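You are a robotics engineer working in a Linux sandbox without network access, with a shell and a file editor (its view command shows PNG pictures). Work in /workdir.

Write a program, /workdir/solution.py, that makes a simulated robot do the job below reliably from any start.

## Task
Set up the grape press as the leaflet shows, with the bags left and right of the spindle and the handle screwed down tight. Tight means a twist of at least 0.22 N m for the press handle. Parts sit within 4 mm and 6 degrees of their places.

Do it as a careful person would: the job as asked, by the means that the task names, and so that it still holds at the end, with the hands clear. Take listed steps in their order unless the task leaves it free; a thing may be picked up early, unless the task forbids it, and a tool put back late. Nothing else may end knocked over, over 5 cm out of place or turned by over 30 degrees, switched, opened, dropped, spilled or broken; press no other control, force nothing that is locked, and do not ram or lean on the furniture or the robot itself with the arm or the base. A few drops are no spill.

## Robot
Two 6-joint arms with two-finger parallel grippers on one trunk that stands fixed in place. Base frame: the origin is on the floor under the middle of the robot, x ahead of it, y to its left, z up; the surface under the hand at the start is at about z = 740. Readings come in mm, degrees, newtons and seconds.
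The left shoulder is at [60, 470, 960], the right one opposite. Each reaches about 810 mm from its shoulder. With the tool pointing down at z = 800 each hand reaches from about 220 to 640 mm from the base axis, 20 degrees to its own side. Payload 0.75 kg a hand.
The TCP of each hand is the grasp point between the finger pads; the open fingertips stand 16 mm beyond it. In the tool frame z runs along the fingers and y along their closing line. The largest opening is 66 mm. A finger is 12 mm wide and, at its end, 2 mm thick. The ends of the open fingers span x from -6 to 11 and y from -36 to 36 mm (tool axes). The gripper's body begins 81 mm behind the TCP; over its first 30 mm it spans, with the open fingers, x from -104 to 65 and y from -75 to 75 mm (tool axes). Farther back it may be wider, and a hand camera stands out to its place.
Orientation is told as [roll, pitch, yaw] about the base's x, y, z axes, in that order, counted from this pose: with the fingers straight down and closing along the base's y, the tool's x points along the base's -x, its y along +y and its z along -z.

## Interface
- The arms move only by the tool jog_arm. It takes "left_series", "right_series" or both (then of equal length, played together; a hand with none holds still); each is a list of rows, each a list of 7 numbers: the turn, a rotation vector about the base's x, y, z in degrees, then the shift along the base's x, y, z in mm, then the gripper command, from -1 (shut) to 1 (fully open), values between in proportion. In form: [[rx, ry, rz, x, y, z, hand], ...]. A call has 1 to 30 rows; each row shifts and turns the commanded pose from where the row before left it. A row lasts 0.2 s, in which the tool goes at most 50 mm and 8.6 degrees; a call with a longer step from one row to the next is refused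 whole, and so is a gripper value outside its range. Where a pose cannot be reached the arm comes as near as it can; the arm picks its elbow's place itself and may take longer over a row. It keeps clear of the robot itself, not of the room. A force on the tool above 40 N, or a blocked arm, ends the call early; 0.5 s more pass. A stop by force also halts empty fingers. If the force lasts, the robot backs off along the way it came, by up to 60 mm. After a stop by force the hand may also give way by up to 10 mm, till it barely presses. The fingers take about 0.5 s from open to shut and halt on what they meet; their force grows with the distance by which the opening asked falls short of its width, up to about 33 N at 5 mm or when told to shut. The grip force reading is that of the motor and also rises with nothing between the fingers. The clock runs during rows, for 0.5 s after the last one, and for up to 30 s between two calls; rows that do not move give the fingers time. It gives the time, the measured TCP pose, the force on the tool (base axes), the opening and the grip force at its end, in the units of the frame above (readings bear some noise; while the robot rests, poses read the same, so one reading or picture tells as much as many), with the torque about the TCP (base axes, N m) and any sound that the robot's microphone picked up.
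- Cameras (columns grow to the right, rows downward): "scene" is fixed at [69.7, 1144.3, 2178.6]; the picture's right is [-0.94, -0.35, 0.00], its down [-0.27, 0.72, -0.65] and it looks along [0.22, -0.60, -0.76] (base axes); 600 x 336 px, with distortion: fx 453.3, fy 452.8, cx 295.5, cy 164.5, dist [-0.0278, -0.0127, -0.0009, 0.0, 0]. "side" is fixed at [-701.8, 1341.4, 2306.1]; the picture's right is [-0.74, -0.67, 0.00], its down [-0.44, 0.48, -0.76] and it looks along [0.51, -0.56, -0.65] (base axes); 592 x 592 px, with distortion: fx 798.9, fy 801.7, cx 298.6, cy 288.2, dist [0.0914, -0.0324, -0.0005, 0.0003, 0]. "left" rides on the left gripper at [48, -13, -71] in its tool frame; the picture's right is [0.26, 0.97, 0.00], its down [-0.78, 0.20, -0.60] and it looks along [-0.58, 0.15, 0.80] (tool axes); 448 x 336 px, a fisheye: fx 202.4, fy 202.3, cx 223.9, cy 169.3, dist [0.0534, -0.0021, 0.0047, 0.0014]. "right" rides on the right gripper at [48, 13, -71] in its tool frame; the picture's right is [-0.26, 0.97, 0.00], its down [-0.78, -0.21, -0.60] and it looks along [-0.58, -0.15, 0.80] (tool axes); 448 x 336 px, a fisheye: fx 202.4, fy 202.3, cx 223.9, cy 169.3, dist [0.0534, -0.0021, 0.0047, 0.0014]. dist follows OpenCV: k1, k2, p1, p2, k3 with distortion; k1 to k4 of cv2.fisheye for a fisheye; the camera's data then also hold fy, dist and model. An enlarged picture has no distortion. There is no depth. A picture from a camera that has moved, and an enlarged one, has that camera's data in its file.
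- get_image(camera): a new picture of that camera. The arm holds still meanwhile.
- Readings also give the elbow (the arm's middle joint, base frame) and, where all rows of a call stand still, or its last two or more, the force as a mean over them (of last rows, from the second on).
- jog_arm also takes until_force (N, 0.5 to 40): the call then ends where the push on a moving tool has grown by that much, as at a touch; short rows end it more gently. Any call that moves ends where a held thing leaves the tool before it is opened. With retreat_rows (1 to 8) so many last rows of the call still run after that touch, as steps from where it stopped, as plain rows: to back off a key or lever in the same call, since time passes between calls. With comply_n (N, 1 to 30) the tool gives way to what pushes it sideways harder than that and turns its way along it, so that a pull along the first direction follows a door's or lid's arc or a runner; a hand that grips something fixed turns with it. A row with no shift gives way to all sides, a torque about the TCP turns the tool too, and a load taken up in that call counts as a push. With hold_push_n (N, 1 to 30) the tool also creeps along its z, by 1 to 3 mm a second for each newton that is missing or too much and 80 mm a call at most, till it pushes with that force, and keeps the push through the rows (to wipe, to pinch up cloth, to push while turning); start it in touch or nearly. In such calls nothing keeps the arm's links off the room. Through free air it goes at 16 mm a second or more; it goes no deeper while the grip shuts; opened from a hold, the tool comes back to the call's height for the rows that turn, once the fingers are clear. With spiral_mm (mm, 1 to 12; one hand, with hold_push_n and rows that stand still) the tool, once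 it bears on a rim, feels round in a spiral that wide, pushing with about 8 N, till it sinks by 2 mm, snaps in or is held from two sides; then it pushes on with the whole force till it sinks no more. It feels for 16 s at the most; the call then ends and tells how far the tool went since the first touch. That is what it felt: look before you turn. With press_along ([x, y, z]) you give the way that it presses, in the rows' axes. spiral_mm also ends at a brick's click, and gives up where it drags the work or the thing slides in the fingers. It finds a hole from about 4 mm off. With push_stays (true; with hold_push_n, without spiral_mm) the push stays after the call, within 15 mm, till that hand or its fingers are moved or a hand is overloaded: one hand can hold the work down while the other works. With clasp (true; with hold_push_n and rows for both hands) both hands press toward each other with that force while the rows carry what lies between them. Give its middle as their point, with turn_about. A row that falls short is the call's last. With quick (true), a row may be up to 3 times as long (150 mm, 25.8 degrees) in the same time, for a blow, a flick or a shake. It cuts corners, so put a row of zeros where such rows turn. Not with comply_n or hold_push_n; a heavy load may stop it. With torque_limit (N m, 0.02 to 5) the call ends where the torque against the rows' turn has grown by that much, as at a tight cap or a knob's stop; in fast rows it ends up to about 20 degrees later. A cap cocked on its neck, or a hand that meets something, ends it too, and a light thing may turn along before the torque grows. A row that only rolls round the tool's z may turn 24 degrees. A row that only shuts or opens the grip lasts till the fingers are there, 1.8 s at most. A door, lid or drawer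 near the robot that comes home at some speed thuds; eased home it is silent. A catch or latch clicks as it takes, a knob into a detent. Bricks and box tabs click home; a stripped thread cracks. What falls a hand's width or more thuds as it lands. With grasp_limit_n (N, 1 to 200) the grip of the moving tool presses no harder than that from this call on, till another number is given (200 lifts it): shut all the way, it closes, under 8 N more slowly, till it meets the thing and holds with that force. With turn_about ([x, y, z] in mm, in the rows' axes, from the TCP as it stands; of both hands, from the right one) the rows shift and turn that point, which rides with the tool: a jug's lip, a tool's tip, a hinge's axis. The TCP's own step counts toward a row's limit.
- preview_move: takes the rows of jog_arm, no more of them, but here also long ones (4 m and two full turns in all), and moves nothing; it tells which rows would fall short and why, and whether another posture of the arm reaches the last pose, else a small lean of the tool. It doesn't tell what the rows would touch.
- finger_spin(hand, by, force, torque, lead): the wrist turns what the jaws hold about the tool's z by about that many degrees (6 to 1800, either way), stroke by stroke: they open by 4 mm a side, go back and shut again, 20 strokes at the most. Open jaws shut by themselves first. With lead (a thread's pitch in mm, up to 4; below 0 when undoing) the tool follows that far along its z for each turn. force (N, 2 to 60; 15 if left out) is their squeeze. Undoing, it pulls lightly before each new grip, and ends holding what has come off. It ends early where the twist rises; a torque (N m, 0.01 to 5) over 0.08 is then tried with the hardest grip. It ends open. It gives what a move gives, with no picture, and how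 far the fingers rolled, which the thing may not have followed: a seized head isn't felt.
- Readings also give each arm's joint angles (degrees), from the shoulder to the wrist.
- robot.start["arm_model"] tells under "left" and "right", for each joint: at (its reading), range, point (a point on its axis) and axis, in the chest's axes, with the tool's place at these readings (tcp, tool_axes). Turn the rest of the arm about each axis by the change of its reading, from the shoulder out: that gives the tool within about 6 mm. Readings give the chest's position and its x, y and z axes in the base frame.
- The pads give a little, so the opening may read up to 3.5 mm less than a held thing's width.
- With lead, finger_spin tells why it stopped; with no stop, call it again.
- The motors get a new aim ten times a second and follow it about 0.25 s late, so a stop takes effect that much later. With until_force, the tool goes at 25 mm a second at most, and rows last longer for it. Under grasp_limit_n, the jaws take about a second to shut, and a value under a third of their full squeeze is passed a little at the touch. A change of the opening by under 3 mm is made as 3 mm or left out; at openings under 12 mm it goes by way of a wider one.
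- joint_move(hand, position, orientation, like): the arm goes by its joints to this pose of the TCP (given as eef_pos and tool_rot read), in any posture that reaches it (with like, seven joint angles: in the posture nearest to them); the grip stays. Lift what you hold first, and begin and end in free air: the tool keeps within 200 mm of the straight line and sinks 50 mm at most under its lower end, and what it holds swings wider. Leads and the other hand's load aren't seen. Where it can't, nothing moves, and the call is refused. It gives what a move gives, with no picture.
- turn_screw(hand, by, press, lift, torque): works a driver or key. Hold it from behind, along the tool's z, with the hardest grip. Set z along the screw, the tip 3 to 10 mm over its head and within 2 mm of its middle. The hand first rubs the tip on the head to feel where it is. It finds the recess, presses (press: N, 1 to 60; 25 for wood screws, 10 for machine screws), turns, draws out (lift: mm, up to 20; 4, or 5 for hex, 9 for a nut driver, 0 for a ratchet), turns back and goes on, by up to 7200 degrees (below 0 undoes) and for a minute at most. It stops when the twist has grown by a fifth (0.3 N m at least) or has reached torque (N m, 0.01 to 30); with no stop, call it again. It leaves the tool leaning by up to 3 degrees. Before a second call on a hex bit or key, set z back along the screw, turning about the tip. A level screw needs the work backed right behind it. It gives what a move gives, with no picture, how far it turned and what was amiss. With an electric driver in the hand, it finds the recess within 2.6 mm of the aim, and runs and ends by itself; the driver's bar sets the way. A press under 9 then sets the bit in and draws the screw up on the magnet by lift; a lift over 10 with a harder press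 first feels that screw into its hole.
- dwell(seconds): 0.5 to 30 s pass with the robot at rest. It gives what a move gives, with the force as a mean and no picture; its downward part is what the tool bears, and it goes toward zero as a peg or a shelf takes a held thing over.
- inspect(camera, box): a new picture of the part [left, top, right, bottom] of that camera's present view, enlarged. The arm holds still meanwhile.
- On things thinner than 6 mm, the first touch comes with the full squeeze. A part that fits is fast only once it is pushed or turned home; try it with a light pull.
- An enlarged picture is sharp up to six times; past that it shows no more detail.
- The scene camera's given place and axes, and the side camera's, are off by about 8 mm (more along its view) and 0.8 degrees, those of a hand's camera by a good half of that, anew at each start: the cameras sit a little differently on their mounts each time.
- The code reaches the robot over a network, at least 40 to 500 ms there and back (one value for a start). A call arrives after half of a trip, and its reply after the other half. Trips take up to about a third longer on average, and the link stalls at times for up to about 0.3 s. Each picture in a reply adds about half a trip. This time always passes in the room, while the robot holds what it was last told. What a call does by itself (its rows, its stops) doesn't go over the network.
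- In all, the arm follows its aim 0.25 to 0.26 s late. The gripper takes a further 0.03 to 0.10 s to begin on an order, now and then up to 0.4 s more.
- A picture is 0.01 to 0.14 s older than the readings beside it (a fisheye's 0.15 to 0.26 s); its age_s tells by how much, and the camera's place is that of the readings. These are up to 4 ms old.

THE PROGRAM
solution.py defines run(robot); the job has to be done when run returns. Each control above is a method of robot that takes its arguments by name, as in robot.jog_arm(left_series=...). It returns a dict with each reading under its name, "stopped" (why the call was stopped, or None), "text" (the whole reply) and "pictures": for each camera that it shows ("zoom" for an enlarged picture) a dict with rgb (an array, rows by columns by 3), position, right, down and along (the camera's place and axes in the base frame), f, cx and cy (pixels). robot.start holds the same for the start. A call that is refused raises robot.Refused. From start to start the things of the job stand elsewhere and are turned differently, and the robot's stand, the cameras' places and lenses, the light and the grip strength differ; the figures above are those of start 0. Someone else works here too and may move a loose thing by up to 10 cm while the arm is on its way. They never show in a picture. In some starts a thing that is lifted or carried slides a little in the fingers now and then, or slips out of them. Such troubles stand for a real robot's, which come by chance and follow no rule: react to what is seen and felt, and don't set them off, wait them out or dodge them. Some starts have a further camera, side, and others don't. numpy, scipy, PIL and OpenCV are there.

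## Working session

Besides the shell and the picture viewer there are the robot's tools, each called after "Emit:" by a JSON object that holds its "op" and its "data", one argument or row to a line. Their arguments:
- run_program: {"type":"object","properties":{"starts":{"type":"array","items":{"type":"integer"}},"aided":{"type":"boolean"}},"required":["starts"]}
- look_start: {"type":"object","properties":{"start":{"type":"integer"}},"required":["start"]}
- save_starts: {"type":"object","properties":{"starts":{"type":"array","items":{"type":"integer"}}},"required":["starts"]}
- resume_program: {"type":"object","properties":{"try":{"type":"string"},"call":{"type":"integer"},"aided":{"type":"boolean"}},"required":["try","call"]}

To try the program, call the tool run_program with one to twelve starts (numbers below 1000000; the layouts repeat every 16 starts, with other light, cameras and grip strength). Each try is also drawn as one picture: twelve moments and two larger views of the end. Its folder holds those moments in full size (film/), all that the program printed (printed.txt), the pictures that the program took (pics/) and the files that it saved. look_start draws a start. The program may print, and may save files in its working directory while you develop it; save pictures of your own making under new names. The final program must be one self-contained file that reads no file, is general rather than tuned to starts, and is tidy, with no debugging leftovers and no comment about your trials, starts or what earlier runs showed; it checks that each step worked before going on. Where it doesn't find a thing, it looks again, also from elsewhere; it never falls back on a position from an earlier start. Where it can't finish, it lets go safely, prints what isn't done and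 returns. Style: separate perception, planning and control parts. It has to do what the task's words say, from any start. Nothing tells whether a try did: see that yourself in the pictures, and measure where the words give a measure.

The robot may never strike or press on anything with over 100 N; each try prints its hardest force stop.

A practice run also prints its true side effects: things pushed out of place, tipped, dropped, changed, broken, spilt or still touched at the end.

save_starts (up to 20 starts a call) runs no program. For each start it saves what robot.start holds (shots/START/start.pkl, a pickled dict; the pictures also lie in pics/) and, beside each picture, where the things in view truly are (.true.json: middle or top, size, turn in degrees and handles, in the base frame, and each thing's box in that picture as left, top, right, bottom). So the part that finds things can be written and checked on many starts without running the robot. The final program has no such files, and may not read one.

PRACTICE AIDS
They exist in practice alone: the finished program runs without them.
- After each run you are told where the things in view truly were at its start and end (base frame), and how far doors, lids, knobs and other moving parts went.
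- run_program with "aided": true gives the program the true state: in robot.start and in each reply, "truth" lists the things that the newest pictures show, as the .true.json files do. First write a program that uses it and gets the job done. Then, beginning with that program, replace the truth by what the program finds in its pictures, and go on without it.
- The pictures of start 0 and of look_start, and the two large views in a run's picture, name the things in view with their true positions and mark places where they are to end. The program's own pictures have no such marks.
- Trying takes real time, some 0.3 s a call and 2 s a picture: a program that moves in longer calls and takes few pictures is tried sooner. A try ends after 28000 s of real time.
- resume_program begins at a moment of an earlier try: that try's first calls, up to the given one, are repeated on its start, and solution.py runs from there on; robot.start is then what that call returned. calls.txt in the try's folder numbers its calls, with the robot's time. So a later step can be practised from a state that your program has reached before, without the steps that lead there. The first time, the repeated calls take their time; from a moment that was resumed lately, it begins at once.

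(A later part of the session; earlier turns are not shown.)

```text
   held stave share 0.94 n 334 d [-0.2  0.4  0.2] [0.2 0.1 0.1] doubt [0.1 0.1 0.2 0.3 0.3 0.4]
   peck IN  [ 0.9 -0.9  6.6] [-0.2  0.6 -4.5] [ -0.7   1.1 -13.2]
   down 1 [ 0.1 -0.3 -0.3]
   let go at [-0.6  0.8 -0.3]
   anchor left share 0.81 n 95 d [-0.3 -0.  -0.4] [-0.  0. -0.] doubt [0.1 0.1 0.1 0.2 0.2 0.6]
   anchor right share 0.72 n 212 d [1.  0.7 0.5] [ 0. -0.  0.] doubt [0.1 0.1 0.1 0.3 0.2 0.2]
   placed stave share 0.98 n 343 d [-0.3  0.3 -0.4] [ 0.   0.1 -0.2] doubt [0.1 0.2 0.1 0.3 0.3 0.4]
The stave sits 0.5 mm and 0.2 degrees from its place.
checkpoint done9 call 922 time 1391.6
== 10
hoop call 922 right tilt 0 w 14 drop 0 cost 0.1 True
   close hoop share 0.37 n 95 d [33.3 10.  -1.1] [-0.8  0.1 -1. ] doubt [0.4 0.4 0.5 0.8 0.3 1. ]
Trying again: the hoop is not where it was.
   again hoop share 0.50 n 164 d [63.1 -0.8  0. ] [-0.  -0.  -0.3] doubt [0.  0.  0.6 0.3 0.3 0. ]
hoop call 935 right tilt 25 w 14 drop 0 cost 0.6 True
   close hoop share 0.86 n 218 d [ 0.1  2.8 -4.9] [-0.1  0.2  0.4] doubt [0.3 0.3 0.5 0.3 0.2 0.5]
   close hoop share 0.77 n 191 d [-0.2  0.1 -0.4] [ 0.2 -0.   0.1] doubt [0.3 0.3 0.4 0.2 0.2 0.4]
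   at grasp [-1.9  0.1 -3.2]
   shut 10.9 21.8 for 13.5 [-4.1  0.1 -4.4]
   anchor right share 0.97 n 169 d [ 0.6 -0.6 -1.9] [ 0.  0. -0.] doubt [0.1 0.1 0.1 0.1 0.3 0.4]
   anchor left share 0.76 n 57 d [-0.9 -1.6 -0.8] [-0.  0. -0.] doubt [0.1 0.1 0.1 0.2 0.4 0.3]
   held hoop share 0.84 n 489 d [-6.8  3.5  8.8] [ 4.6 -3.9  0.1] doubt [0.1 0.1 0.2 0.4 0.5 0.4]
Trying again: the hoop has slid in the fingers.
GIVEUP there is nowhere to put the hoop
Traceback (most recent call last):
  File "solution.py", line 8, in run
    parts(robot,c,range(15))
    ~~~~~^^^^^^^^^^^^^^^^^^^
  File "/workdir/dev/exp.py", line 12, in parts
    try: a.install(places[i],lambda:a.rests(places[i].kind,places[i+1:]))
         ~~~~~~~~~^^^^^^^^^^^^^^^^^^^^^^^^^^^^^^^^^^^^^^^^^^^^^^^^^^^^^^^
  File "/workdir/dev/lib.py", line 1880, in install
    arm, destination, option = self.take(place, rests, failures)
                               ~~~~~~~~~^^^^^^^^^^^^^^^^^^^^^^^^
  File "/workdir/dev/lib.py", line 1860, in take
    raise GiveUp(f"there is nowhere to put the {place.kind.name}")
lib.GiveUp: there is nowhere to put the hoop
wall 1853 cpu 82 MB 204 {'jog_arm': (534, 1227), 'joint_move': (3, 3), 'dwell': (170, 200), 'get_image': (19, 27), 'inspect': (233, 295)}

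start 19: the program ran to its end; ended at 1633 s after 1075 calls; force stops 0; side effects: none; picture: runs/025_start19/film.png
truly, at the start (base frame, mm): oak stave middle [449.0, 324.0, 803.0], turned -110.0 degrees; oak stave middle [434.0, 283.0, 803.0], turned -110.0 degrees; oak stave middle [419.0, 242.0, 803.0], turned -110.0 degrees; oak stave middle [404.0, 200.0, 803.0], turned -110.0 degrees; oak stave middle [524.0, 297.0, 803.0], turned -110.0 degrees; oak stave middle [509.0, 256.0, 803.0], turned -110.0 degrees; oak stave middle [495.0, 215.0, 803.0], turned -110.0 degrees; oak stave middle [480.0, 173.0, 803.0], turned -110.0 degrees; iron hoop middle [613.0, -365.0, 751.0], turned 67.0 degrees; grape bag middle [407.0, -260.0, 775.0], turned 139.0 degrees; grape bag middle [617.0, -200.0, 775.0], turned -102.0 degrees; pressing board middle [419.0, -460.0, 755.0], turned 103.0 degrees; spacer block middle [636.0, 239.0, 752.0], turned -120.0 degrees; spacer block middle [426.0, 465.0, 752.0], turned -48.0 degrees; thrust washer middle [645.0, 379.0, 744.0], turned 27.0 degrees; press handle middle [375.0, -54.0, 753.0], turned 84.0 degrees
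truly, at the end (base frame, mm): oak stave middle [627.0, 0.0, 837.0], turned 0.0 degrees; oak stave middle [560.0, 67.0, 837.0], turned 90.0 degrees; oak stave middle [561.0, -65.0, 838.0], turned -90.0 degrees; oak stave middle [608.0, -47.0, 837.0], turned -45.0 degrees; oak stave middle [494.0, 1.0, 838.0], turned 180.0 degrees; oak stave middle [513.0, 48.0, 837.0], turned 135.0 degrees; oak stave middle [514.0, -46.0, 838.0], turned -135.0 degrees; oak stave middle [609.0, 49.0, 838.0], turned -135.0 degrees; iron hoop middle [563.0, 4.0, 886.0], turned 135.0 degrees; grape bag middle [559.0, 31.0, 815.0], turned 91.0 degrees; grape bag middle [561.0, -31.0, 815.0], turned -90.0 degrees; pressing board middle [399.0, -76.0, 774.0], turned 66.0 degrees; spacer block middle [636.0, 239.0, 752.0], turned -120.0 degrees; spacer block middle [426.0, 465.0, 752.0], turned -48.0 degrees; thrust washer middle [645.0, 379.0, 744.0], turned 27.0 degrees; press handle middle [374.0, -54.0, 753.0], turned 83.0 degrees
oard is not where it was.
   again board share 0.50 n 158 d [-1.1 -1.8 -0. ] [ 0.  -0.   0.3] doubt [0.  0.  4.4 0.3 0.3 0. ]
board call 1026 right tilt 35 w 40 drop 0 cost 1.0 True
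   close board share 0.21 n 67 d [ 9.2  1.6 11.3] [ 0.1  0.2 -0. ] doubt [0.4 0.4 2.6 0.2 0.2 0.3]
Trying again: the board is not where it was.
   again board share 0.54 n 167 d [1.9 2.7 0. ] [-0.   0.  -0.1] doubt [0.  0.  4.7 0.3 0.4 0. ]
board call 1035 right tilt 35 w 40 drop 0 cost 1.0 True
   close board share 0.23 n 69 d [11.3  0.7  2.5] [-0.   0.  -0.1] doubt [0.3 0.3 2.2 0.2 0.2 0.3]
Trying again: the board is not where it was.
   again board share 0.55 n 170 d [-0.3  2.4  0. ] [-0.  -0.  -0.2] doubt [0.  0.  4.7 0.3 0.4 0. ]
board call 1044 right tilt 35 w 40 drop 0 cost 1.0 True
   close board share 0.20 n 60 d [11.3 -2.   2. ] [ 0.  -0.   0.7] doubt [0.3 0.3 2.2 0.3 0.2 0.4]
Trying again: the board is not where it was.
   again board share 0.53 n 165 d [ 0.3  0.5 -0. ] [-0.  0. -0.] doubt [0.  0.  4.7 0.3 0.5 0. ]
board call 1053 right tilt 35 w 40 drop 0 cost 1.0 True
   close board share 0.24 n 71 d [10.4 -2.7  2.9] [ 0.   0.  -0.1] doubt [0.3 0.3 2.1 0.3 0.2 0.3]
Trying again: the board is not where it was.
   again board share 0.50 n 158 d [-0.7 -3.8 -0. ] [-0.   0.   0.4] doubt [0.  0.  4.6 0.3 0.4 0. ]
board call 1062 right tilt 35 w 40 drop 0 cost 1.0 True
   close board share 0.23 n 69 d [11.5  1.   2. ] [0.  0.  0.5] doubt [0.3 0.3 2.3 0.2 0.2 0.3]
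Trying again: the board is not where it was.
   again board share 0.55 n 171 d [ 0.2 -0.6 -0. ] [ 0.   0.  -0.6] doubt [0.  0.  4.6 0.3 0.4 0. ]
board call 1071 right tilt 35 w 40 drop 0 cost 1.0 True
   close board share 0.20 n 58 d [11.7  1.7  1.9] [ 0.   0.  -0.4] doubt [0.3 0.3 2.4 0.3 0.2 0.4]
Trying again: the board is not where it was.
GIVEUP the board does not get into its place
Traceback (most recent call last):
  File "solution.py", line 8, in run
    parts(robot,c,range(15))
    ~~~~~^^^^^^^^^^^^^^^^^^^
  File "/workdir/dev/exp.py", line 12, in parts
    try: a.install(places[i],lambda:a.rests(places[i].kind,places[i+1:]))
         ~~~~~~~~~^^^^^^^^^^^^^^^^^^^^^^^^^^^^^^^^^^^^^^^^^^^^^^^^^^^^^^^
  File "/workdir/dev/lib.py", line 1893, in install
    raise GiveUp(f"the {place.kind.name} does not get into its place")
lib.GiveUp: the board does not get into its place
wall 2043 cpu 140 MB 201 {'jog_arm': (568, 1287), 'joint_move': (3, 3), 'dwell': (217, 220), 'get_image': (28, 35), 'inspect': (259, 302)}

start 20: the program ran to its end; ended at 2144 s after 1233 calls; force stops 0; side effects: gp hoop is still touched; picture: runs/025_start20/film.png
truly, at the start (base frame, mm): oak stave middle [431.0, 292.0, 803.0], turned -105.0 degrees; oak stave middle [419.0, 249.0, 803.0], turned -105.0 degrees; oak stave middle [408.0, 207.0, 803.0], turned -105.0 degrees; oak stave middle [396.0, 164.0, 803.0], turned -105.0 degrees; oak stave middle [508.0, 271.0, 803.0], turned -105.0 degrees; oak stave middle [496.0, 229.0, 803.0], turned -105.0 degrees; oak stave middle [485.0, 186.0, 803.0], turned -105.0 degrees; oak stave middle [474.0, 144.0, 803.0], turned -105.0 degrees; iron hoop middle [596.0, -409.0, 751.0], turned 67.0 degrees; grape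 bag middle [417.0, -245.0, 775.0], turned -115.0 degrees; grape bag middle [578.0, -196.0, 775.0], turned -91.0 degrees; pressing board middle [393.0, -379.0, 755.0], turned 92.0 degrees; spacer block middle [610.0, 167.0, 752.0], turned 66.0 degrees; spacer block middle [384.0, 383.0, 752.0], turned -34.0 degrees; thrust washer middle [661.0, 400.0, 744.0], turned 94.0 degrees; press handle middle [364.0, 4.0, 753.0], turned -79.0 degrees
truly, at the end (base frame, mm): oak stave middle [493.0, -50.0, 837.0], turned -180.0 degrees; oak stave middle [608.0, -3.0, 837.0], turned -135.0 degrees; oak stave middle [608.0, -97.0, 837.0], turned 135.0 degrees; oak stave middle [627.0, -50.0, 837.0], turned -179.0 degrees; oak stave middle [513.0, -3.0, 837.0], turned 135.0 degrees; oak stave middle [513.0, -97.0, 837.0], turned -135.0 degrees; oak stave middle [560.0, 17.0, 837.0], turned -90.0 degrees; oak stave middle [561.0, -117.0, 837.0], turned -90.0 degrees; iron hoop middle [401.0, -177.0, 792.0], turned -132.0 degrees; grape bag middle [560.0, -19.0, 815.0], turned 89.0 degrees; grape bag middle [560.0, -79.0, 815.0], turned -90.0 degrees; pressing board middle [393.0, -379.0, 755.0], turned 92.0 degrees; spacer block middle [610.0, 167.0, 752.0], turned 66.0 degrees; spacer block middle [384.0, 383.0, 752.0], turned -34.0 degrees; thrust washer middle [661.0, 400.0, 744.0], turned 94.0 degrees; press handle middle [364.0, 4.0, 753.0], turned -79.0 degrees
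.2 0.3]
   at grasp [-1.7 -0.9 -2. ]
   shut 10.9 28.0 for 13.5 [-2.  -0.6 -1.5]
   anchor right share 0.94 n 143 d [ 0.7 -0.5 -1.1] [ 0.  -0.1 -0. ] doubt [0.1 0.1 0.1 0.1 0.3 0.4]
   anchor left share 0.68 n 132 d [ 0.3 -1.   1.1] [-0.  -0.1 -0. ] doubt [0.1 0.1 0.1 0.2 0.4 0.5]
   held hoop share 0.87 n 482 d [-0.2  2.6  7.7] [ 4.3 -0.3 -0.8] doubt [0.1 0.1 0.2 0.4 0.5 0.5]
   down 26 [ 1.2  0.7 28.4]
   anchor right share 0.99 n 131 d [ 0.9 -1.  -1. ] [ 0.  -0.1 -0. ] doubt [0.1 0.1 0.1 0.1 0.4 0.3]
   anchor left share 0.76 n 148 d [ 0.3 -0.9  1.4] [-0.  -0.1 -0. ] doubt [0.1 0.1 0.1 0.2 0.4 0.4]
   held hoop share 0.85 n 487 d [ 0.1  0.2 -0. ] [ 0.  -0.  -0.2] doubt [0.1 0.1 0.2 0.3 0.5 0.4]
   peck IN  [-1.3  1.3  2.2] [-0.9 -0.1 -1.1] [-1.   1.  -4.5]
      far 0 [ 0.7  4.6 14.3] [-0.25  0.    1.26 -0.05 -0.55  0.37] [-1.  1.  1.  1. -1.  1.] [-0.43 -0.2   1.21  0.08 -0.99  0.33]
      far 1 [ 1.   5.1 14.8] [-0.27  0.    0.41  0.05  0.33  0.13] [-1.  1.  1.  1. -1.  1.] [-0.52 -0.2   1.34  0.1  -0.89  0.37]
      far 2 [ 1.1  3.  14.6] [-0.25  1.33 -0.22  0.39  0.46 -0.37] [-1.  1.  1.  1.  1.  1.] [-0.6   0.24  1.27  0.23 -0.74  0.25]
      far 3 [ 1.   2.6 14.3] [-0.28  1.13  0.18  0.45 -0.04 -0.39] [-1.  1.  1.  1.  1. -1.] [-0.7   0.63  1.33  0.38 -0.75  0.11]
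      far 4 [ 1.   3.3 14.4] [-0.27  1.16  0.08  0.37  0.25 -0.17] [-1.  1.  1.  1.  1. -1.] [-0.79  1.03  1.36  0.51 -0.67  0.06]
Trying again: the right hand is held up by something.
   anchor right share 0.85 n 133 d [ 0.2 -0.6 -1.6] [-0.  0. -0.] doubt [0.1 0.1 0.1 0.3 0.3 0.4]
   anchor left share 0.73 n 198 d [-0.4 -2.6  1.1] [ 0.1 -0.  -0.1] doubt [0.1 0.1 0.1 0.7 0.4 0.4]
   held hoop share 0.88 n 449 d [-1.9  4.  14.3] [5.7 8.3 2.3] doubt [0.1 0.1 0.2 0.5 0.5 0.5]
Trying again: the hoop has slid in the fingers.
GIVEUP the hoop does not get into its place
Traceback (most recent call last):
  File "solution.py", line 8, in run
    parts(robot,c,range(15))
    ~~~~~^^^^^^^^^^^^^^^^^^^
  File "/workdir/dev/exp.py", line 12, in parts
    try: a.install(places[i],lambda:a.rests(places[i].kind,places[i+1:]))
         ~~~~~~~~~^^^^^^^^^^^^^^^^^^^^^^^^^^^^^^^^^^^^^^^^^^^^^^^^^^^^^^^
  File "/workdir/dev/lib.py", line 1893, in install
    raise GiveUp(f"the {place.kind.name} does not get into its place")
lib.GiveUp: the hoop does not get into its place
wall 2789 cpu 90 MB 274 {'jog_arm': (655, 1819), 'joint_move': (2, 2), 'dwell': (230, 332), 'get_image': (28, 42), 'inspect': (318, 470)}

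start 22: the program ran to its end; ended at 456 s after 226 calls; force stops 1, the hardest at 40 N; side effects: gp bag1 is still touched; picture: runs/025_start22/film.png
truly, at the start (base frame, mm): oak stave middle [399.0, 322.0, 803.0], turned -74.0 degrees; oak stave middle [411.0, 280.0, 803.0], turned -74.0 degrees; oak stave middle [423.0, 238.0, 803.0], turned -74.0 degrees; oak stave middle [436.0, 195.0, 803.0], turned -74.0 degrees; oak stave middle [476.0, 344.0, 803.0], turned -74.0 degrees; oak stave middle [488.0, 302.0, 803.0], turned -74.0 degrees; oak stave middle [500.0, 260.0, 803.0], turned -74.0 degrees; oak stave middle [512.0, 217.0, 803.0], turned -74.0 degrees; iron hoop middle [696.0, -322.0, 751.0], turned -169.0 degrees; grape bag middle [526.0, -248.0, 775.0], turned -157.0 degrees; grape bag middle [637.0, -156.0, 775.0], turned 91.0 degrees; pressing board middle [482.0, -430.0, 755.0], turned -108.0 degrees; spacer block middle [541.0, 442.0, 752.0], turned -177.0 degrees; spacer block middle [759.0, 335.0, 752.0], turned -153.0 degrees; thrust washer middle [657.0, 191.0, 744.0], turned -31.0 degrees; press handle middle [382.0, -64.0, 753.0], turned -100.0 degrees
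truly, at the end (base frame, mm): oak stave middle [399.0, 322.0, 803.0], turned -74.0 degrees; oak stave middle [411.0, 280.0, 803.0], turned -74.0 degrees; oak stave middle [423.0, 238.0, 803.0], turned -74.0 degrees; oak stave middle [436.0, 195.0, 803.0], turned -74.0 degrees; oak stave middle [476.0, 344.0, 803.0], turned -74.0 degrees; oak stave middle [488.0, 302.0, 803.0], turned -74.0 degrees; oak stave middle [500.0, 260.0, 803.0], turned -74.0 degrees; oak stave middle [512.0, 217.0, 803.0], turned -74.0 degrees; iron hoop middle [696.0, -322.0, 751.0], turned -169.0 degrees; grape bag middle [559.0, 33.0, 984.0], turned 89.0 degrees; grape bag middle [637.0, -156.0, 775.0], turned 91.0 degrees; pressing board middle [482.0, -430.0, 755.0], turned -108.0 degrees; spacer block middle [541.0, 442.0, 752.0], turned -177.0 degrees; spacer block middle [759.0, 335.0, 752.0], turned -153.0 degrees; thrust washer middle [657.0, 191.0, 744.0], turned -31.0 degrees; press handle middle [382.0, -64.0, 753.0], turned -100.0 degrees
 -0.1  0. ] doubt [0.1 0.1 0.1 0.5 0.5 0.6]
   anchor left share 0.88 n 620 d [-0.4 -0.7 -0. ] [ 0.1 -0.   0. ] doubt [0.1 0.  0.1 0.2 0.3 0.1]
   held bag share 0.75 n 347 d [-1.  -0.7  0.2] [0.1 0.1 0.5] doubt [0.4 0.2 0.3 0.4 0.6 0.4]
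      far 0 [ -7.5 -13.4  -9.3] [ 0.04 -2.61  4.79 -1.16 -3.17  2.41] [ 1.  1.  1. -1. -1.  1.] [ 0.01 -0.73  1.34 -0.32 -0.89  0.67]
      far 1 [ -6.7 -12.    8.6] [ 0.04 -2.6   7.69 -1.44 -3.69  3.61] [ 1. -1.  1. -1. -1.  1.] [ 0.02 -1.53  3.   -0.77 -2.02  1.79]
      far 2 [-5.9 -7.1 -8.1] [-0.13 -3.83  6.87 -0.95 -2.51  2.51] [ 1.  1.  1. -1. -1.  1.] [-0.03 -3.    3.   -1.15 -3.    2.81]
      far 3 [ -5.9  -3.1 -23.6] [-0.17 -4.    4.5  -0.85 -0.97  0.5 ] [-1. -1.  1. -1. -1.  1.] [-0.06 -3.    3.   -1.33 -3.    2.91]
      far 0 [ 0.4  3.6 25.3] [-0.    0.    4.11 -0.98 -1.17  0.47] [-1. -1.  1. -1. -1.  1.] [-0.06 -3.    3.   -1.52 -3.    3.  ]
   STOPPED 184 stopped in row 2 (right hand): the force on the tool passed its limit at 40 N (the readings are from after the stop); the commanded pose is now the measured one
Trying again: the right arm stopped: stopped in row 2 (right hand): the force on the tool passed its limit at 40 N (the readings are from after the stop); the commanded pose is now the measured one.
The right arm goes on from its reckoned aim: it found no way there; nothing moved
Trying again: the right arm finds no free way.
Trying again: the right arm finds no free way.
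Trying again: the right arm finds no free way.
Trying again: the right arm finds no free way.
Trying again: the right arm finds no free way.
Trying again: the right arm finds no free way.
Trying again: the right arm finds no free way.
Trying again: the right arm finds no free way.
Trying again: the right arm finds no free way.
Trying again: the right arm finds no free way.
GIVEUP the bag does not get into its place
Traceback (most recent call last):
  File "solution.py", line 8, in run
    parts(robot,c,range(15))
    ~~~~~^^^^^^^^^^^^^^^^^^^
  File "/workdir/dev/exp.py", line 12, in parts
    try: a.install(places[i],lambda:a.rests(places[i].kind,places[i+1:]))
         ~~~~~~~~~^^^^^^^^^^^^^^^^^^^^^^^^^^^^^^^^^^^^^^^^^^^^^^^^^^^^^^^
  File "/workdir/dev/lib.py", line 1893, in install
    raise GiveUp(f"the {place.kind.name} does not get into its place")
lib.GiveUp: the bag does not get into its place
wall 583 cpu 41 MB 198 {'jog_arm': (97, 335), 'joint_move': (1, 1), 'dwell': (72, 90), 'get_image': (18, 22), 'inspect': (36, 47)}

start 23: the program ran to its end; ended at 1615 s after 994 calls; force stops 0; side effects: gp hoop is still touched; picture: runs/025_start23/film.png
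truly, at the start (base frame, mm): oak stave middle [421.0, 269.0, 803.0], turned -88.0 degrees; oak stave middle [423.0, 225.0, 803.0], turned -88.0 degrees; oak stave middle [424.0, 181.0, 803.0], turned -88.0 degrees; oak stave middle [425.0, 137.0, 803.0], turned -88.0 degrees; oak stave middle [501.0, 272.0, 803.0], turned -88.0 degrees; oak stave middle [503.0, 228.0, 803.0], turned -88.0 degrees; oak stave middle [504.0, 184.0, 803.0], turned -88.0 degrees; oak stave middle [505.0, 140.0, 803.0], turned -88.0 degrees; iron hoop middle [682.0, -533.0, 751.0], turned 8.0 degrees; grape bag middle [494.0, -293.0, 775.0], turned -168.0 degrees; grape bag middle [654.0, -280.0, 775.0], turned -63.0 degrees; pressing board middle [464.0, -514.0, 755.0], turned -111.0 degrees; spacer block middle [599.0, 67.0, 752.0], turned 81.0 degrees; spacer block middle [625.0, 176.0, 752.0], turned 4.0 degrees; thrust washer middle [371.0, 65.0, 744.0], turned 22.0 degrees; press handle middle [384.0, -218.0, 753.0], turned -79.0 degrees
truly, at the end (base frame, mm): oak stave middle [479.0, -86.0, 837.0], turned 1.0 degrees; oak stave middle [544.0, -17.0, 837.0], turned -89.0 degrees; oak stave middle [592.0, -36.0, 837.0], turned -134.0 degrees; oak stave middle [613.0, -83.0, 837.0], turned -179.0 degrees; oak stave middle [494.0, -137.0, 841.0], turned -133.0 degrees; oak stave middle [594.0, -130.0, 837.0], turned -44.0 degrees; oak stave middle [497.0, -38.0, 837.0], turned -44.0 degrees; oak stave middle [547.0, -151.0, 837.0], turned -89.0 degrees; iron hoop middle [523.0, -65.0, 910.0], turned 47.0 degrees; grape bag middle [545.0, -53.0, 815.0], turned 91.0 degrees; grape bag middle [546.0, -113.0, 815.0], turned -89.0 degrees; pressing board middle [464.0, -514.0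, 755.0], turned -111.0 degrees; spacer block middle [599.0, 67.0, 752.0], turned 81.0 degrees; spacer block middle [625.0, 176.0, 752.0], turned 4.0 degrees; thrust washer middle [371.0, 65.0, 744.0], turned 22.0 degrees; press handle middle [384.0, -218.0, 753.0], turned -79.0 degrees
 -6.6]
      far 0 [ 3.1  2.1 12.3] [ 0.06  0.    0.82 -0.14 -0.13  0.03] [ 1. -1.  1. -1. -1.  1.] [-0.18 -1.01  1.72  0.5  -0.95 -0.23]
      far 1 [ 1.7  1.  12.1] [ 0.06  1.26 -0.37 -0.14  0.47  0.  ] [ 1.  1. -1. -1.  1.  1.] [-0.15 -0.5   1.57  0.45 -0.76 -0.23]
      far 2 [ 2.6  1.7 11.5] [-0.02  0.47  1.09  0.07 -0.53 -0.09] [ 1.  1. -1. -1.  1.  1.] [-0.16 -0.3   2.02  0.48 -0.98 -0.27]
      far 3 [ 3.2  1.8 12.4] [-0.04  0.   -0.02  0.17  0.6  -0.16] [ 1.  1.  1. -1. -1.  1.] [-0.17 -0.3   2.01  0.54 -0.75 -0.33]
      far 4 [ 1.7  1.2 11.7] [-0.01  0.86  0.39  0.07 -0.17  0.11] [ 1.  1. -1.  1.  1.  1.] [-0.18  0.06  2.18  0.57 -0.82 -0.28]
Trying again: the right hand is held up by something.
   anchor right share 0.68 n 187 d [ 0.6 -0.2  0.2] [-0.1 -0.1  0. ] doubt [0.1 0.1 0.1 0.3 0.2 0.7]
   anchor left share 0.69 n 95 d [ 1.2 -0.5  0. ] [ 0. -0. -0.] doubt [0.1 0.1 0.1 0.5 0.3 0.5]
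   held hoop share 0.77 n 344 d [ 3.   0.1 19.1] [  0.3 -12.5   0.3] doubt [0.1 0.1 0.2 0.4 0.5 0.7]
Trying again: the hoop has slid in the fingers.
   anchor right share 0.86 n 107 d [ 0.1 -0.8 -0.9] [-0. -0. -0.] doubt [0.1 0.1 0.1 0.4 0.3 0.6]
   anchor left share 0.62 n 104 d [ 1.  -1.4  0.7] [ 0. -0. -0.] doubt [0.1 0.1 0.1 0.7 0.3 0.5]
   held hoop share 0.85 n 207 d [1.8 3.  4.3] [ 2.4 -0.6  0.2] doubt [0.4 0.6 0.3 0.6 0.7 1.2]
   STOPPED 990 stopped in row 11 (right hand): the arm was blocked (hand on something outside); the commanded pose is now the measured one
Trying again: the right arm stopped: stopped in row 11 (right hand): the arm was blocked (hand on something outside); the commanded pose is now the measured one.
GIVEUP there is nowhere to put the hoop
Traceback (most recent call last):
  File "solution.py", line 8, in run
    parts(robot,c,range(15))
    ~~~~~^^^^^^^^^^^^^^^^^^^
  File "/workdir/dev/exp.py", line 12, in parts
    try: a.install(places[i],lambda:a.rests(places[i].kind,places[i+1:]))
         ~~~~~~~~~^^^^^^^^^^^^^^^^^^^^^^^^^^^^^^^^^^^^^^^^^^^^^^^^^^^^^^^
  File "/workdir/dev/lib.py", line 1880, in install
    arm, destination, option = self.take(place, rests, failures)
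                               ~~~~~~~~~^^^^^^^^^^^^^^^^^^^^^^^^
  File "/workdir/dev/lib.py", line 1860, in take
    raise GiveUp(f"there is nowhere to put the {place.kind.name}")
lib.GiveUp: there is nowhere to put the hoop
wall 1992 cpu 81 MB 202 {'jog_arm': (547, 1293), 'joint_move': (3, 3), 'dwell': (178, 227), 'get_image': (18, 27), 'inspect': (248, 344)}

start 24: the program ran to its end; ended at 2081 s after 1268 calls; force stops 0; side effects: gp stave7 is still touched; gp hoop is still touched; picture: runs/025_start24/film.png
truly, at the start (base frame, mm): oak stave middle [477.0, 205.0, 803.0], turned -91.0 degrees; oak stave middle [476.0, 161.0, 803.0], turned -91.0 degrees; oak stave middle [476.0, 117.0, 803.0], turned -91.0 degrees; oak stave middle [475.0, 73.0, 803.0], turned -91.0 degrees; oak stave middle [557.0, 204.0, 803.0], turned -91.0 degrees; oak stave middle [556.0, 160.0, 803.0], turned -91.0 degrees; oak stave middle [556.0, 116.0, 803.0], turned -91.0 degrees; oak stave middle [555.0, 72.0, 803.0], turned -91.0 degrees; iron hoop middle [630.0, -452.0, 751.0], turned -138.0 degrees; grape bag middle [349.0, -374.0, 775.0], turned 174.0 degrees; grape bag middle [508.0, -252.0, 775.0], turned -86.0 degrees; pressing board middle [398.0, -540.0, 755.0], turned -15.0 degrees; spacer block middle [690.0, 223.0, 752.0], turned -59.0 degrees; spacer block middle [592.0, 390.0, 752.0], turned -40.0 degrees; thrust washer middle [543.0, 310.0, 744.0], turned -38.0 degrees; press handle middle [320.0, -57.0, 753.0], turned -79.0 degrees
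truly, at the end (base frame, mm): oak stave middle [510.0, -33.0, 837.0], turned -90.0 degrees; oak stave middle [510.0, -167.0, 837.0], turned 90.0 degrees; oak stave middle [557.0, -148.0, 837.0], turned 135.0 degrees; oak stave middle [577.0, -100.0, 837.0], turned 0.0 degrees; oak stave middle [444.0, -100.0, 838.0], turned -180.0 degrees; oak stave middle [463.0, -53.0, 837.0], turned 135.0 degrees; oak stave middle [464.0, -146.0, 837.0], turned -135.0 degrees; oak stave middle [557.0, -52.0, 837.0], turned -135.0 degrees; iron hoop middle [513.0, -99.0, 902.0], turned -90.0 degrees; grape bag middle [511.0, -69.0, 815.0], turned 90.0 degrees; grape bag middle [512.0, -129.0, 815.0], turned -91.0 degrees; pressing board middle [398.0, -540.0, 755.0], turned -15.0 degrees; spacer block middle [690.0, 223.0, 752.0], turned -59.0 degrees; spacer block middle [592.0, 390.0, 752.0], turned -40.0 degrees; thrust washer middle [543.0, 310.0, 744.0], turned -38.0 degrees; press handle middle [320.0, -57.0, 753.0], turned -79.0 degrees
d hoop share 0.81 n 543 d [-0.2  0.7 -1.2] [ 0.2 -0.1 -0. ] doubt [0.1 0.1 0.2 0.5 0.5 0.6]
hoop call 1227 right tilt 0 w 14 drop 0 cost 0.0 True
   close hoop share 0.88 n 262 d [-0.9 -1.3 -2.5] [ 0.1 -0.2 -0.1] doubt [0.3 0.2 0.3 0.2 0.1 0.3]
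   close hoop share 0.90 n 262 d [-0.2 -0.1 -0.2] [ 0.   0.1 -0. ] doubt [0.3 0.2 0.3 0.2 0.1 0.3]
   at grasp [0.1 0.6 0.3]
   shut 11.0 21.4 for 13.5 [-0.2  0.4 -0.3]
   anchor right share 0.81 n 232 d [-0.6 -0.9 -0.5] [-0. -0. -0.] doubt [0.1 0.1 0.1 0.1 0.3 0.6]
   anchor left share 0.74 n 123 d [ 0.6 -0.4  0.6] [-0.1 -0.1  0.1] doubt [0.1 0.1 0.1 0.2 0.3 0.3]
   held hoop share 0.81 n 430 d [1.3 1.6 4. ] [ 2.2 -2.6  0.2] doubt [0.1 0.1 0.2 0.4 0.4 0.5]
   down 26 [-1.1  1.  24.8]
   anchor right share 0.86 n 218 d [-0.6 -0.9 -0.4] [-0.  -0.1  0. ] doubt [0.1 0.1 0.1 0.1 0.3 0.8]
   anchor left share 0.65 n 115 d [ 1.  -0.5  0.6] [-0.1 -0.1  0. ] doubt [0.1 0.1 0.1 0.2 0.3 0.3]
   held hoop share 0.81 n 488 d [ 0.1 -0.1 -0.7] [ 0.1 -0.   0.1] doubt [0.1 0.1 0.1 0.4 0.4 0.4]
   peck IN  [-1.   0.1  1.2] [0.8 0.4 0.3] [ 0.5 -0.6 -1.2] [-0.7 -1.6 -5.4]
      far 0 [ 3.7  3.  11.4] [-0.08  0.    1.24  0.17 -0.45 -0.13] [-1.  1.  1. -1. -1. -1.] [-0.19 -0.01  0.3   0.01 -0.14  0.11]
      far 1 [ 3.4  2.4 12.3] [-0.01  0.    0.86  0.09 -0.22 -0.01] [-1.  1.  1.  1. -1. -1.] [-0.19 -0.01  0.63  0.05 -0.22  0.11]
      far 2 [ 2.3  2.  11.3] [-0.04  1.02  0.09  0.08  0.3  -0.05] [-1.  1. -1.  1.  1. -1.] [-0.21  0.42  0.67  0.08 -0.1   0.09]
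      far 3 [ 3.   2.3 11.3] [ 0.05  0.66  0.75 -0.09 -0.18  0.05] [-1.  1. -1.  1.  1. -1.] [-0.19  0.7   0.98  0.04 -0.17  0.11]
      far 4 [ 3.6  2.4 12.4] [ 0.15  0.    0.56 -0.31  0.12  0.07] [-1.  1.  1.  1. -1. -1.] [-0.13  0.7   1.2  -0.07 -0.13  0.13]
Trying again: the right hand is held up by something.
GIVEUP the hoop does not get into its place
Traceback (most recent call last):
  File "solution.py", line 8, in run
    parts(robot,c,range(15))
    ~~~~~^^^^^^^^^^^^^^^^^^^
  File "/workdir/dev/exp.py", line 12, in parts
    try: a.install(places[i],lambda:a.rests(places[i].kind,places[i+1:]))
         ~~~~~~~~~^^^^^^^^^^^^^^^^^^^^^^^^^^^^^^^^^^^^^^^^^^^^^^^^^^^^^^^
  File "/workdir/dev/lib.py", line 1893, in install
    raise GiveUp(f"the {place.kind.name} does not get into its place")
lib.GiveUp: the hoop does not get into its place
wall 2606 cpu 84 MB 201 {'jog_arm': (679, 1725), 'joint_move': (3, 2), 'dwell': (233, 294), 'get_image': (19, 27), 'inspect': (334, 446)}

start 27: the program ran to its end; ended at 533 s after 260 calls; force stops 1, the hardest at 40 N; side effects: gp bag2 is still touched; picture: runs/025_start27/film.png
truly, at the start (base frame, mm): oak stave middle [458.0, 336.0, 803.0], turned -103.0 degrees; oak stave middle [448.0, 293.0, 803.0], turned -103.0 degrees; oak stave middle [439.0, 250.0, 803.0], turned -103.0 degrees; oak stave middle [429.0, 207.0, 803.0], turned -103.0 degrees; oak stave middle [536.0, 318.0, 803.0], turned -103.0 degrees; oak stave middle [526.0, 275.0, 803.0], turned -103.0 degrees; oak stave middle [517.0, 232.0, 803.0], turned -103.0 degrees; oak stave middle [507.0, 190.0, 803.0], turned -103.0 degrees; iron hoop middle [732.0, -394.0, 751.0], turned -68.0 degrees; grape bag middle [421.0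, -222.0, 775.0], turned 90.0 degrees; grape bag middle [595.0, -192.0, 775.0], turned -117.0 degrees; pressing board middle [528.0, -367.0, 755.0], turned -76.0 degrees; spacer block middle [760.0, 366.0, 752.0], turned 76.0 degrees; spacer block middle [701.0, 229.0, 752.0], turned 100.0 degrees; thrust washer middle [627.0, 241.0, 744.0], turned -61.0 degrees; press handle middle [352.0, 26.0, 753.0], turned -83.0 degrees
truly, at the end (base frame, mm): oak stave middle [458.0, 336.0, 803.0], turned -103.0 degrees; oak stave middle [448.0, 293.0, 803.0], turned -103.0 degrees; oak stave middle [439.0, 250.0, 803.0], turned -103.0 degrees; oak stave middle [429.0, 207.0, 803.0], turned -103.0 degrees; oak stave middle [536.0, 318.0, 803.0], turned -103.0 degrees; oak stave middle [526.0, 275.0, 803.0], turned -103.0 degrees; oak stave middle [517.0, 232.0, 803.0], turned -103.0 degrees; oak stave middle [507.0, 190.0, 803.0], turned -103.0 degrees; iron hoop middle [732.0, -394.0, 751.0], turned -68.0 degrees; grape bag middle [561.0, 31.0, 815.0], turned 90.0 degrees; grape bag middle [558.0, -30.0, 930.0], turned -89.0 degrees; pressing board middle [528.0, -367.0, 755.0], turned -76.0 degrees; spacer block middle [760.0, 366.0, 752.0], turned 76.0 degrees; spacer block middle [701.0, 229.0, 752.0], turned 100.0 degrees; thrust washer middle [627.0, 241.0, 744.0], turned -61.0 degrees; press handle middle [352.0, 26.0, 753.0], turned -83.0 degrees
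.  1.] [-0.08 -0.63  1.16 -0.08 -0.47  0.2 ]
      far 1 [-14.5 -18.1 -17.3] [ 0.1  -1.09  0.86 -0.13 -0.78  0.52] [ 1. -1.  1. -1.  1.  1.] [-0.07 -0.82  1.31 -0.1  -0.6   0.29]
      far 2 [-14.  -17.2 -14.7] [ 0.09 -0.25 -0.41 -0.13  0.12 -0.18] [ 1. -1.  1. -1. -1.  1.] [-0.05 -0.86  1.23 -0.12 -0.58  0.25]
      far 0 [ -8.4 -11.2 -14.8] [ 0.06 -0.56 -0.6   0.02  0.31 -0.16] [ 1.  1.  1. -1. -1.  1.] [-0.02 -1.05  1.4  -0.13 -0.69  0.26]
      far 1 [ -8.1 -10.3  -5.1] [ 0.05  0.04 -0.09  0.    0.13 -0.29] [ 1. -1. -1. -1.  1.  1.] [-0.01 -1.04  1.37 -0.13 -0.64  0.16]
   down 167 [ -8.1 -10.3 162.1]
      far 1 [-5.1 -5.2 -5.1] [-0.03 -0.45  0.47 -0.07 -0.32  0.21] [ 1. -1.  1. -1. -1.  1.] [ 0.02 -1.55  2.37 -0.23 -1.12  0.35]
   down 147 [ -5.1  -5.2 142.1]
   down 127 [ -1.1  -0.8 123.6]
   STOPPED 230 stopped in row 3 (right hand): the force on the tool passed its limit at 40 N (the readings are from after the stop); the commanded pose is now the measured one
Trying again: the right arm stopped: stopped in row 3 (right hand): the force on the tool passed its limit at 40 N (the readings are from after the stop); the commanded pose is now the measured one.
The right arm goes on from its reckoned aim: it found no way there; nothing moved
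Trying again: the right arm finds no free way.
Trying again: the right arm finds no free way.
Trying again: the right arm finds no free way back.
Trying again: the right arm finds no free way back.
Trying again: the right arm finds no free way back.
Trying again: the right arm finds no free way back.
Trying again: the right arm finds no free way back.
Trying again: the right arm finds no free way back.
Trying again: the right arm finds no free way back.
Trying again: the right arm finds no free way back.
Trying again: the right arm finds no free way back.
GIVEUP the bag does not get into its place
Traceback (most recent call last):
  File "solution.py", line 8, in run
    parts(robot,c,range(15))
    ~~~~~^^^^^^^^^^^^^^^^^^^
  File "/workdir/dev/exp.py", line 12, in parts
    try: a.install(places[i],lambda:a.rests(places[i].kind,places[i+1:]))
         ~~~~~~~~~^^^^^^^^^^^^^^^^^^^^^^^^^^^^^^^^^^^^^^^^^^^^^^^^^^^^^^^
  File "/workdir/dev/lib.py", line 1893, in install
    raise GiveUp(f"the {place.kind.name} does not get into its place")
lib.GiveUp: the bag does not get into its place
wall 651 cpu 57 MB 200 {'jog_arm': (115, 365), 'joint_move': (2, 2), 'dwell': (78, 118), 'get_image': (18, 28), 'inspect': (46, 69)}

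start 28: the program ran to its end; ended at 1661 s after 1095 calls; force stops 0; side effects: gp hoop is still touched; picture: runs/025_start28/film.png
truly, at the start (base frame, mm): oak stave middle [353.0, 163.0, 803.0], turned -93.0 degrees; oak stave middle [350.0, 119.0, 803.0], turned -93.0 degrees; oak stave middle [348.0, 75.0, 803.0], turned -93.0 degrees; oak stave middle [345.0, 31.0, 803.0], turned -93.0 degrees; oak stave middle [432.0, 159.0, 803.0], turned -93.0 degrees; oak stave middle [430.0, 115.0, 803.0], turned -93.0 degrees; oak stave middle [428.0, 71.0, 803.0], turned -93.0 degrees; oak stave middle [425.0, 27.0, 803.0], turned -93.0 degrees; iron hoop middle [574.0, -584.0, 751.0], turned -22.0 degrees; grape bag middle [443.0, -300.0, 775.0], turned -85.0 degrees; grape bag middle [528.0, -400.0, 775.0], turned 79.0 degrees; pressing board middle [370.0, -534.0, 755.0], turned -161.0 degrees; spacer block middle [642.0, 243.0, 752.0], turned 17.0 degrees; spacer block middle [560.0, 205.0, 752.0], turned 50.0 degrees; thrust washer middle [592.0, 92.0, 744.0], turned -56.0 degrees; press handle middle [320.0, -175.0, 753.0], turned 83.0 degrees
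truly, at the end (base frame, mm): oak stave middle [443.0, -149.0, 837.0], turned 180.0 degrees; oak stave middle [510.0, -217.0, 837.0], turned -90.0 degrees; oak stave middle [558.0, -103.0, 837.0], turned -135.0 degrees; oak stave middle [577.0, -150.0, 837.0], turned 0.0 degrees; oak stave middle [463.0, -102.0, 837.0], turned -45.0 degrees; oak stave middle [462.0, -197.0, 837.0], turned -135.0 degrees; oak stave middle [510.0, -83.0, 837.0], turned -90.0 degrees; oak stave middle [557.0, -197.0, 837.0], turned -45.0 degrees; iron hoop middle [431.0, -336.0, 787.0], turned 0.0 degrees; grape bag middle [510.0, -120.0, 815.0], turned 90.0 degrees; grape bag middle [510.0, -180.0, 815.0], turned -90.0 degrees; pressing board middle [370.0, -534.0, 755.0], turned -161.0 degrees; spacer block middle [642.0, 243.0, 752.0], turned 17.0 degrees; spacer block middle [560.0, 205.0, 752.0], turned 50.0 degrees; thrust washer middle [592.0, 92.0, 744.0], turned -56.0 degrees; press handle middle [320.0, -175.0, 753.0], turned 83.0 degrees
1 0.2 0.6 0.6 0.6]
   down 7 [0.4 0.9 6.9]
   anchor right share 0.00 n 0 d [0. 0. 0.] [0. 0. 0.] doubt [inf inf inf inf inf inf]
   anchor left share 0.91 n 126 d [-1.1 -0.3 -0.3] [-0.1 -0.1  0. ] doubt [0.1 0.1 0.1 0.5 0.4 0.4]
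   held hoop share 0.85 n 325 d [-0.   0.1 -0.1] [ 0.1 -0.1  0. ] doubt [0.1 0.2 0.2 0.5 0.6 0.5]
   let go at [ 0.3 -0.2  1. ]
   anchor right share 0.94 n 60 d [-1.  -0.3 -2.5] [-0.1  0.   0. ] doubt [0.1 0.1 0.1 0.8 0.7 0.5]
   anchor left share 0.89 n 125 d [-1.4 -0.4 -0.5] [-0.1 -0.1  0. ] doubt [0.1 0.1 0.1 0.5 0.3 0.4]
   placed hoop share 0.85 n 439 d [ 1.1 -0.3 -1. ] [0.3 0.3 0.1] doubt [0.2 0.1 0.2 0.6 0.6 0.5]
hoop call 1056 right tilt 0 w 14 drop 0 cost 0.1 True
   close hoop share 0.85 n 240 d [-2.  -0.4 -2.3] [ 0.  -0.1 -0.1] doubt [0.2 0.2 0.3 0.2 0.1 0.3]
   close hoop share 0.82 n 226 d [-0.2  0.  -0.1] [ 0.1  0.  -0. ] doubt [0.2 0.3 0.3 0.2 0.1 0.3]
   at grasp [-1.6 -1.5 -1.3]
   shut 10.4 32.6 for 13.5 [-0.3 -1.3 -0.9]
   anchor right share 0.82 n 173 d [-0.  -0.2 -0.6] [ 0.1  0.  -0. ] doubt [0.1 0.1 0.1 0.3 0.2 0.8]
   anchor left share 0.88 n 160 d [-1.5 -0.4 -0.3] [-0.1  0.   0. ] doubt [0.1 0.1 0.1 0.4 0.3 0.2]
   held hoop share 0.79 n 164 d [2.4 0.3 9.4] [ 0.4 -5.5  0.2] doubt [0.2 0.4 0.3 0.4 0.6 0.5]
Trying again: the hoop has slid in the fingers.
   anchor right share 0.00 n 0 d [0. 0. 0.] [0. 0. 0.] doubt [inf inf inf inf inf inf]
   anchor left share 0.64 n 49 d [ 0.1 -0.8  0.2] [-0.  0. -0.] doubt [0.1 0.1 0.1 0.9 0.4 0.5]
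   held hoop share 0.86 n 396 d [-1.6  3.7 12.1] [-3.7  6.8 -0.6] doubt [0.1 0.1 0.2 0.6 0.9 0.7]
Trying again: the hoop has slid in the fingers.
GIVEUP there is nowhere to put the hoop
Traceback (most recent call last):
  File "solution.py", line 8, in run
    parts(robot,c,range(15))
    ~~~~~^^^^^^^^^^^^^^^^^^^
  File "/workdir/dev/exp.py", line 12, in parts
    try: a.install(places[i],lambda:a.rests(places[i].kind,places[i+1:]))
         ~~~~~~~~~^^^^^^^^^^^^^^^^^^^^^^^^^^^^^^^^^^^^^^^^^^^^^^^^^^^^^^^
  File "/workdir/dev/lib.py", line 1880, in install
    arm, destination, option = self.take(place, rests, failures)
                               ~~~~~~~~~^^^^^^^^^^^^^^^^^^^^^^^^
  File "/workdir/dev/lib.py", line 1860, in take
    raise GiveUp(f"there is nowhere to put the {place.kind.name}")
lib.GiveUp: there is nowhere to put the hoop
wall 2046 cpu 64 MB 205 {'jog_arm': (632, 1359), 'joint_move': (3, 2), 'dwell': (187, 232), 'get_image': (19, 28), 'inspect': (254, 346)}

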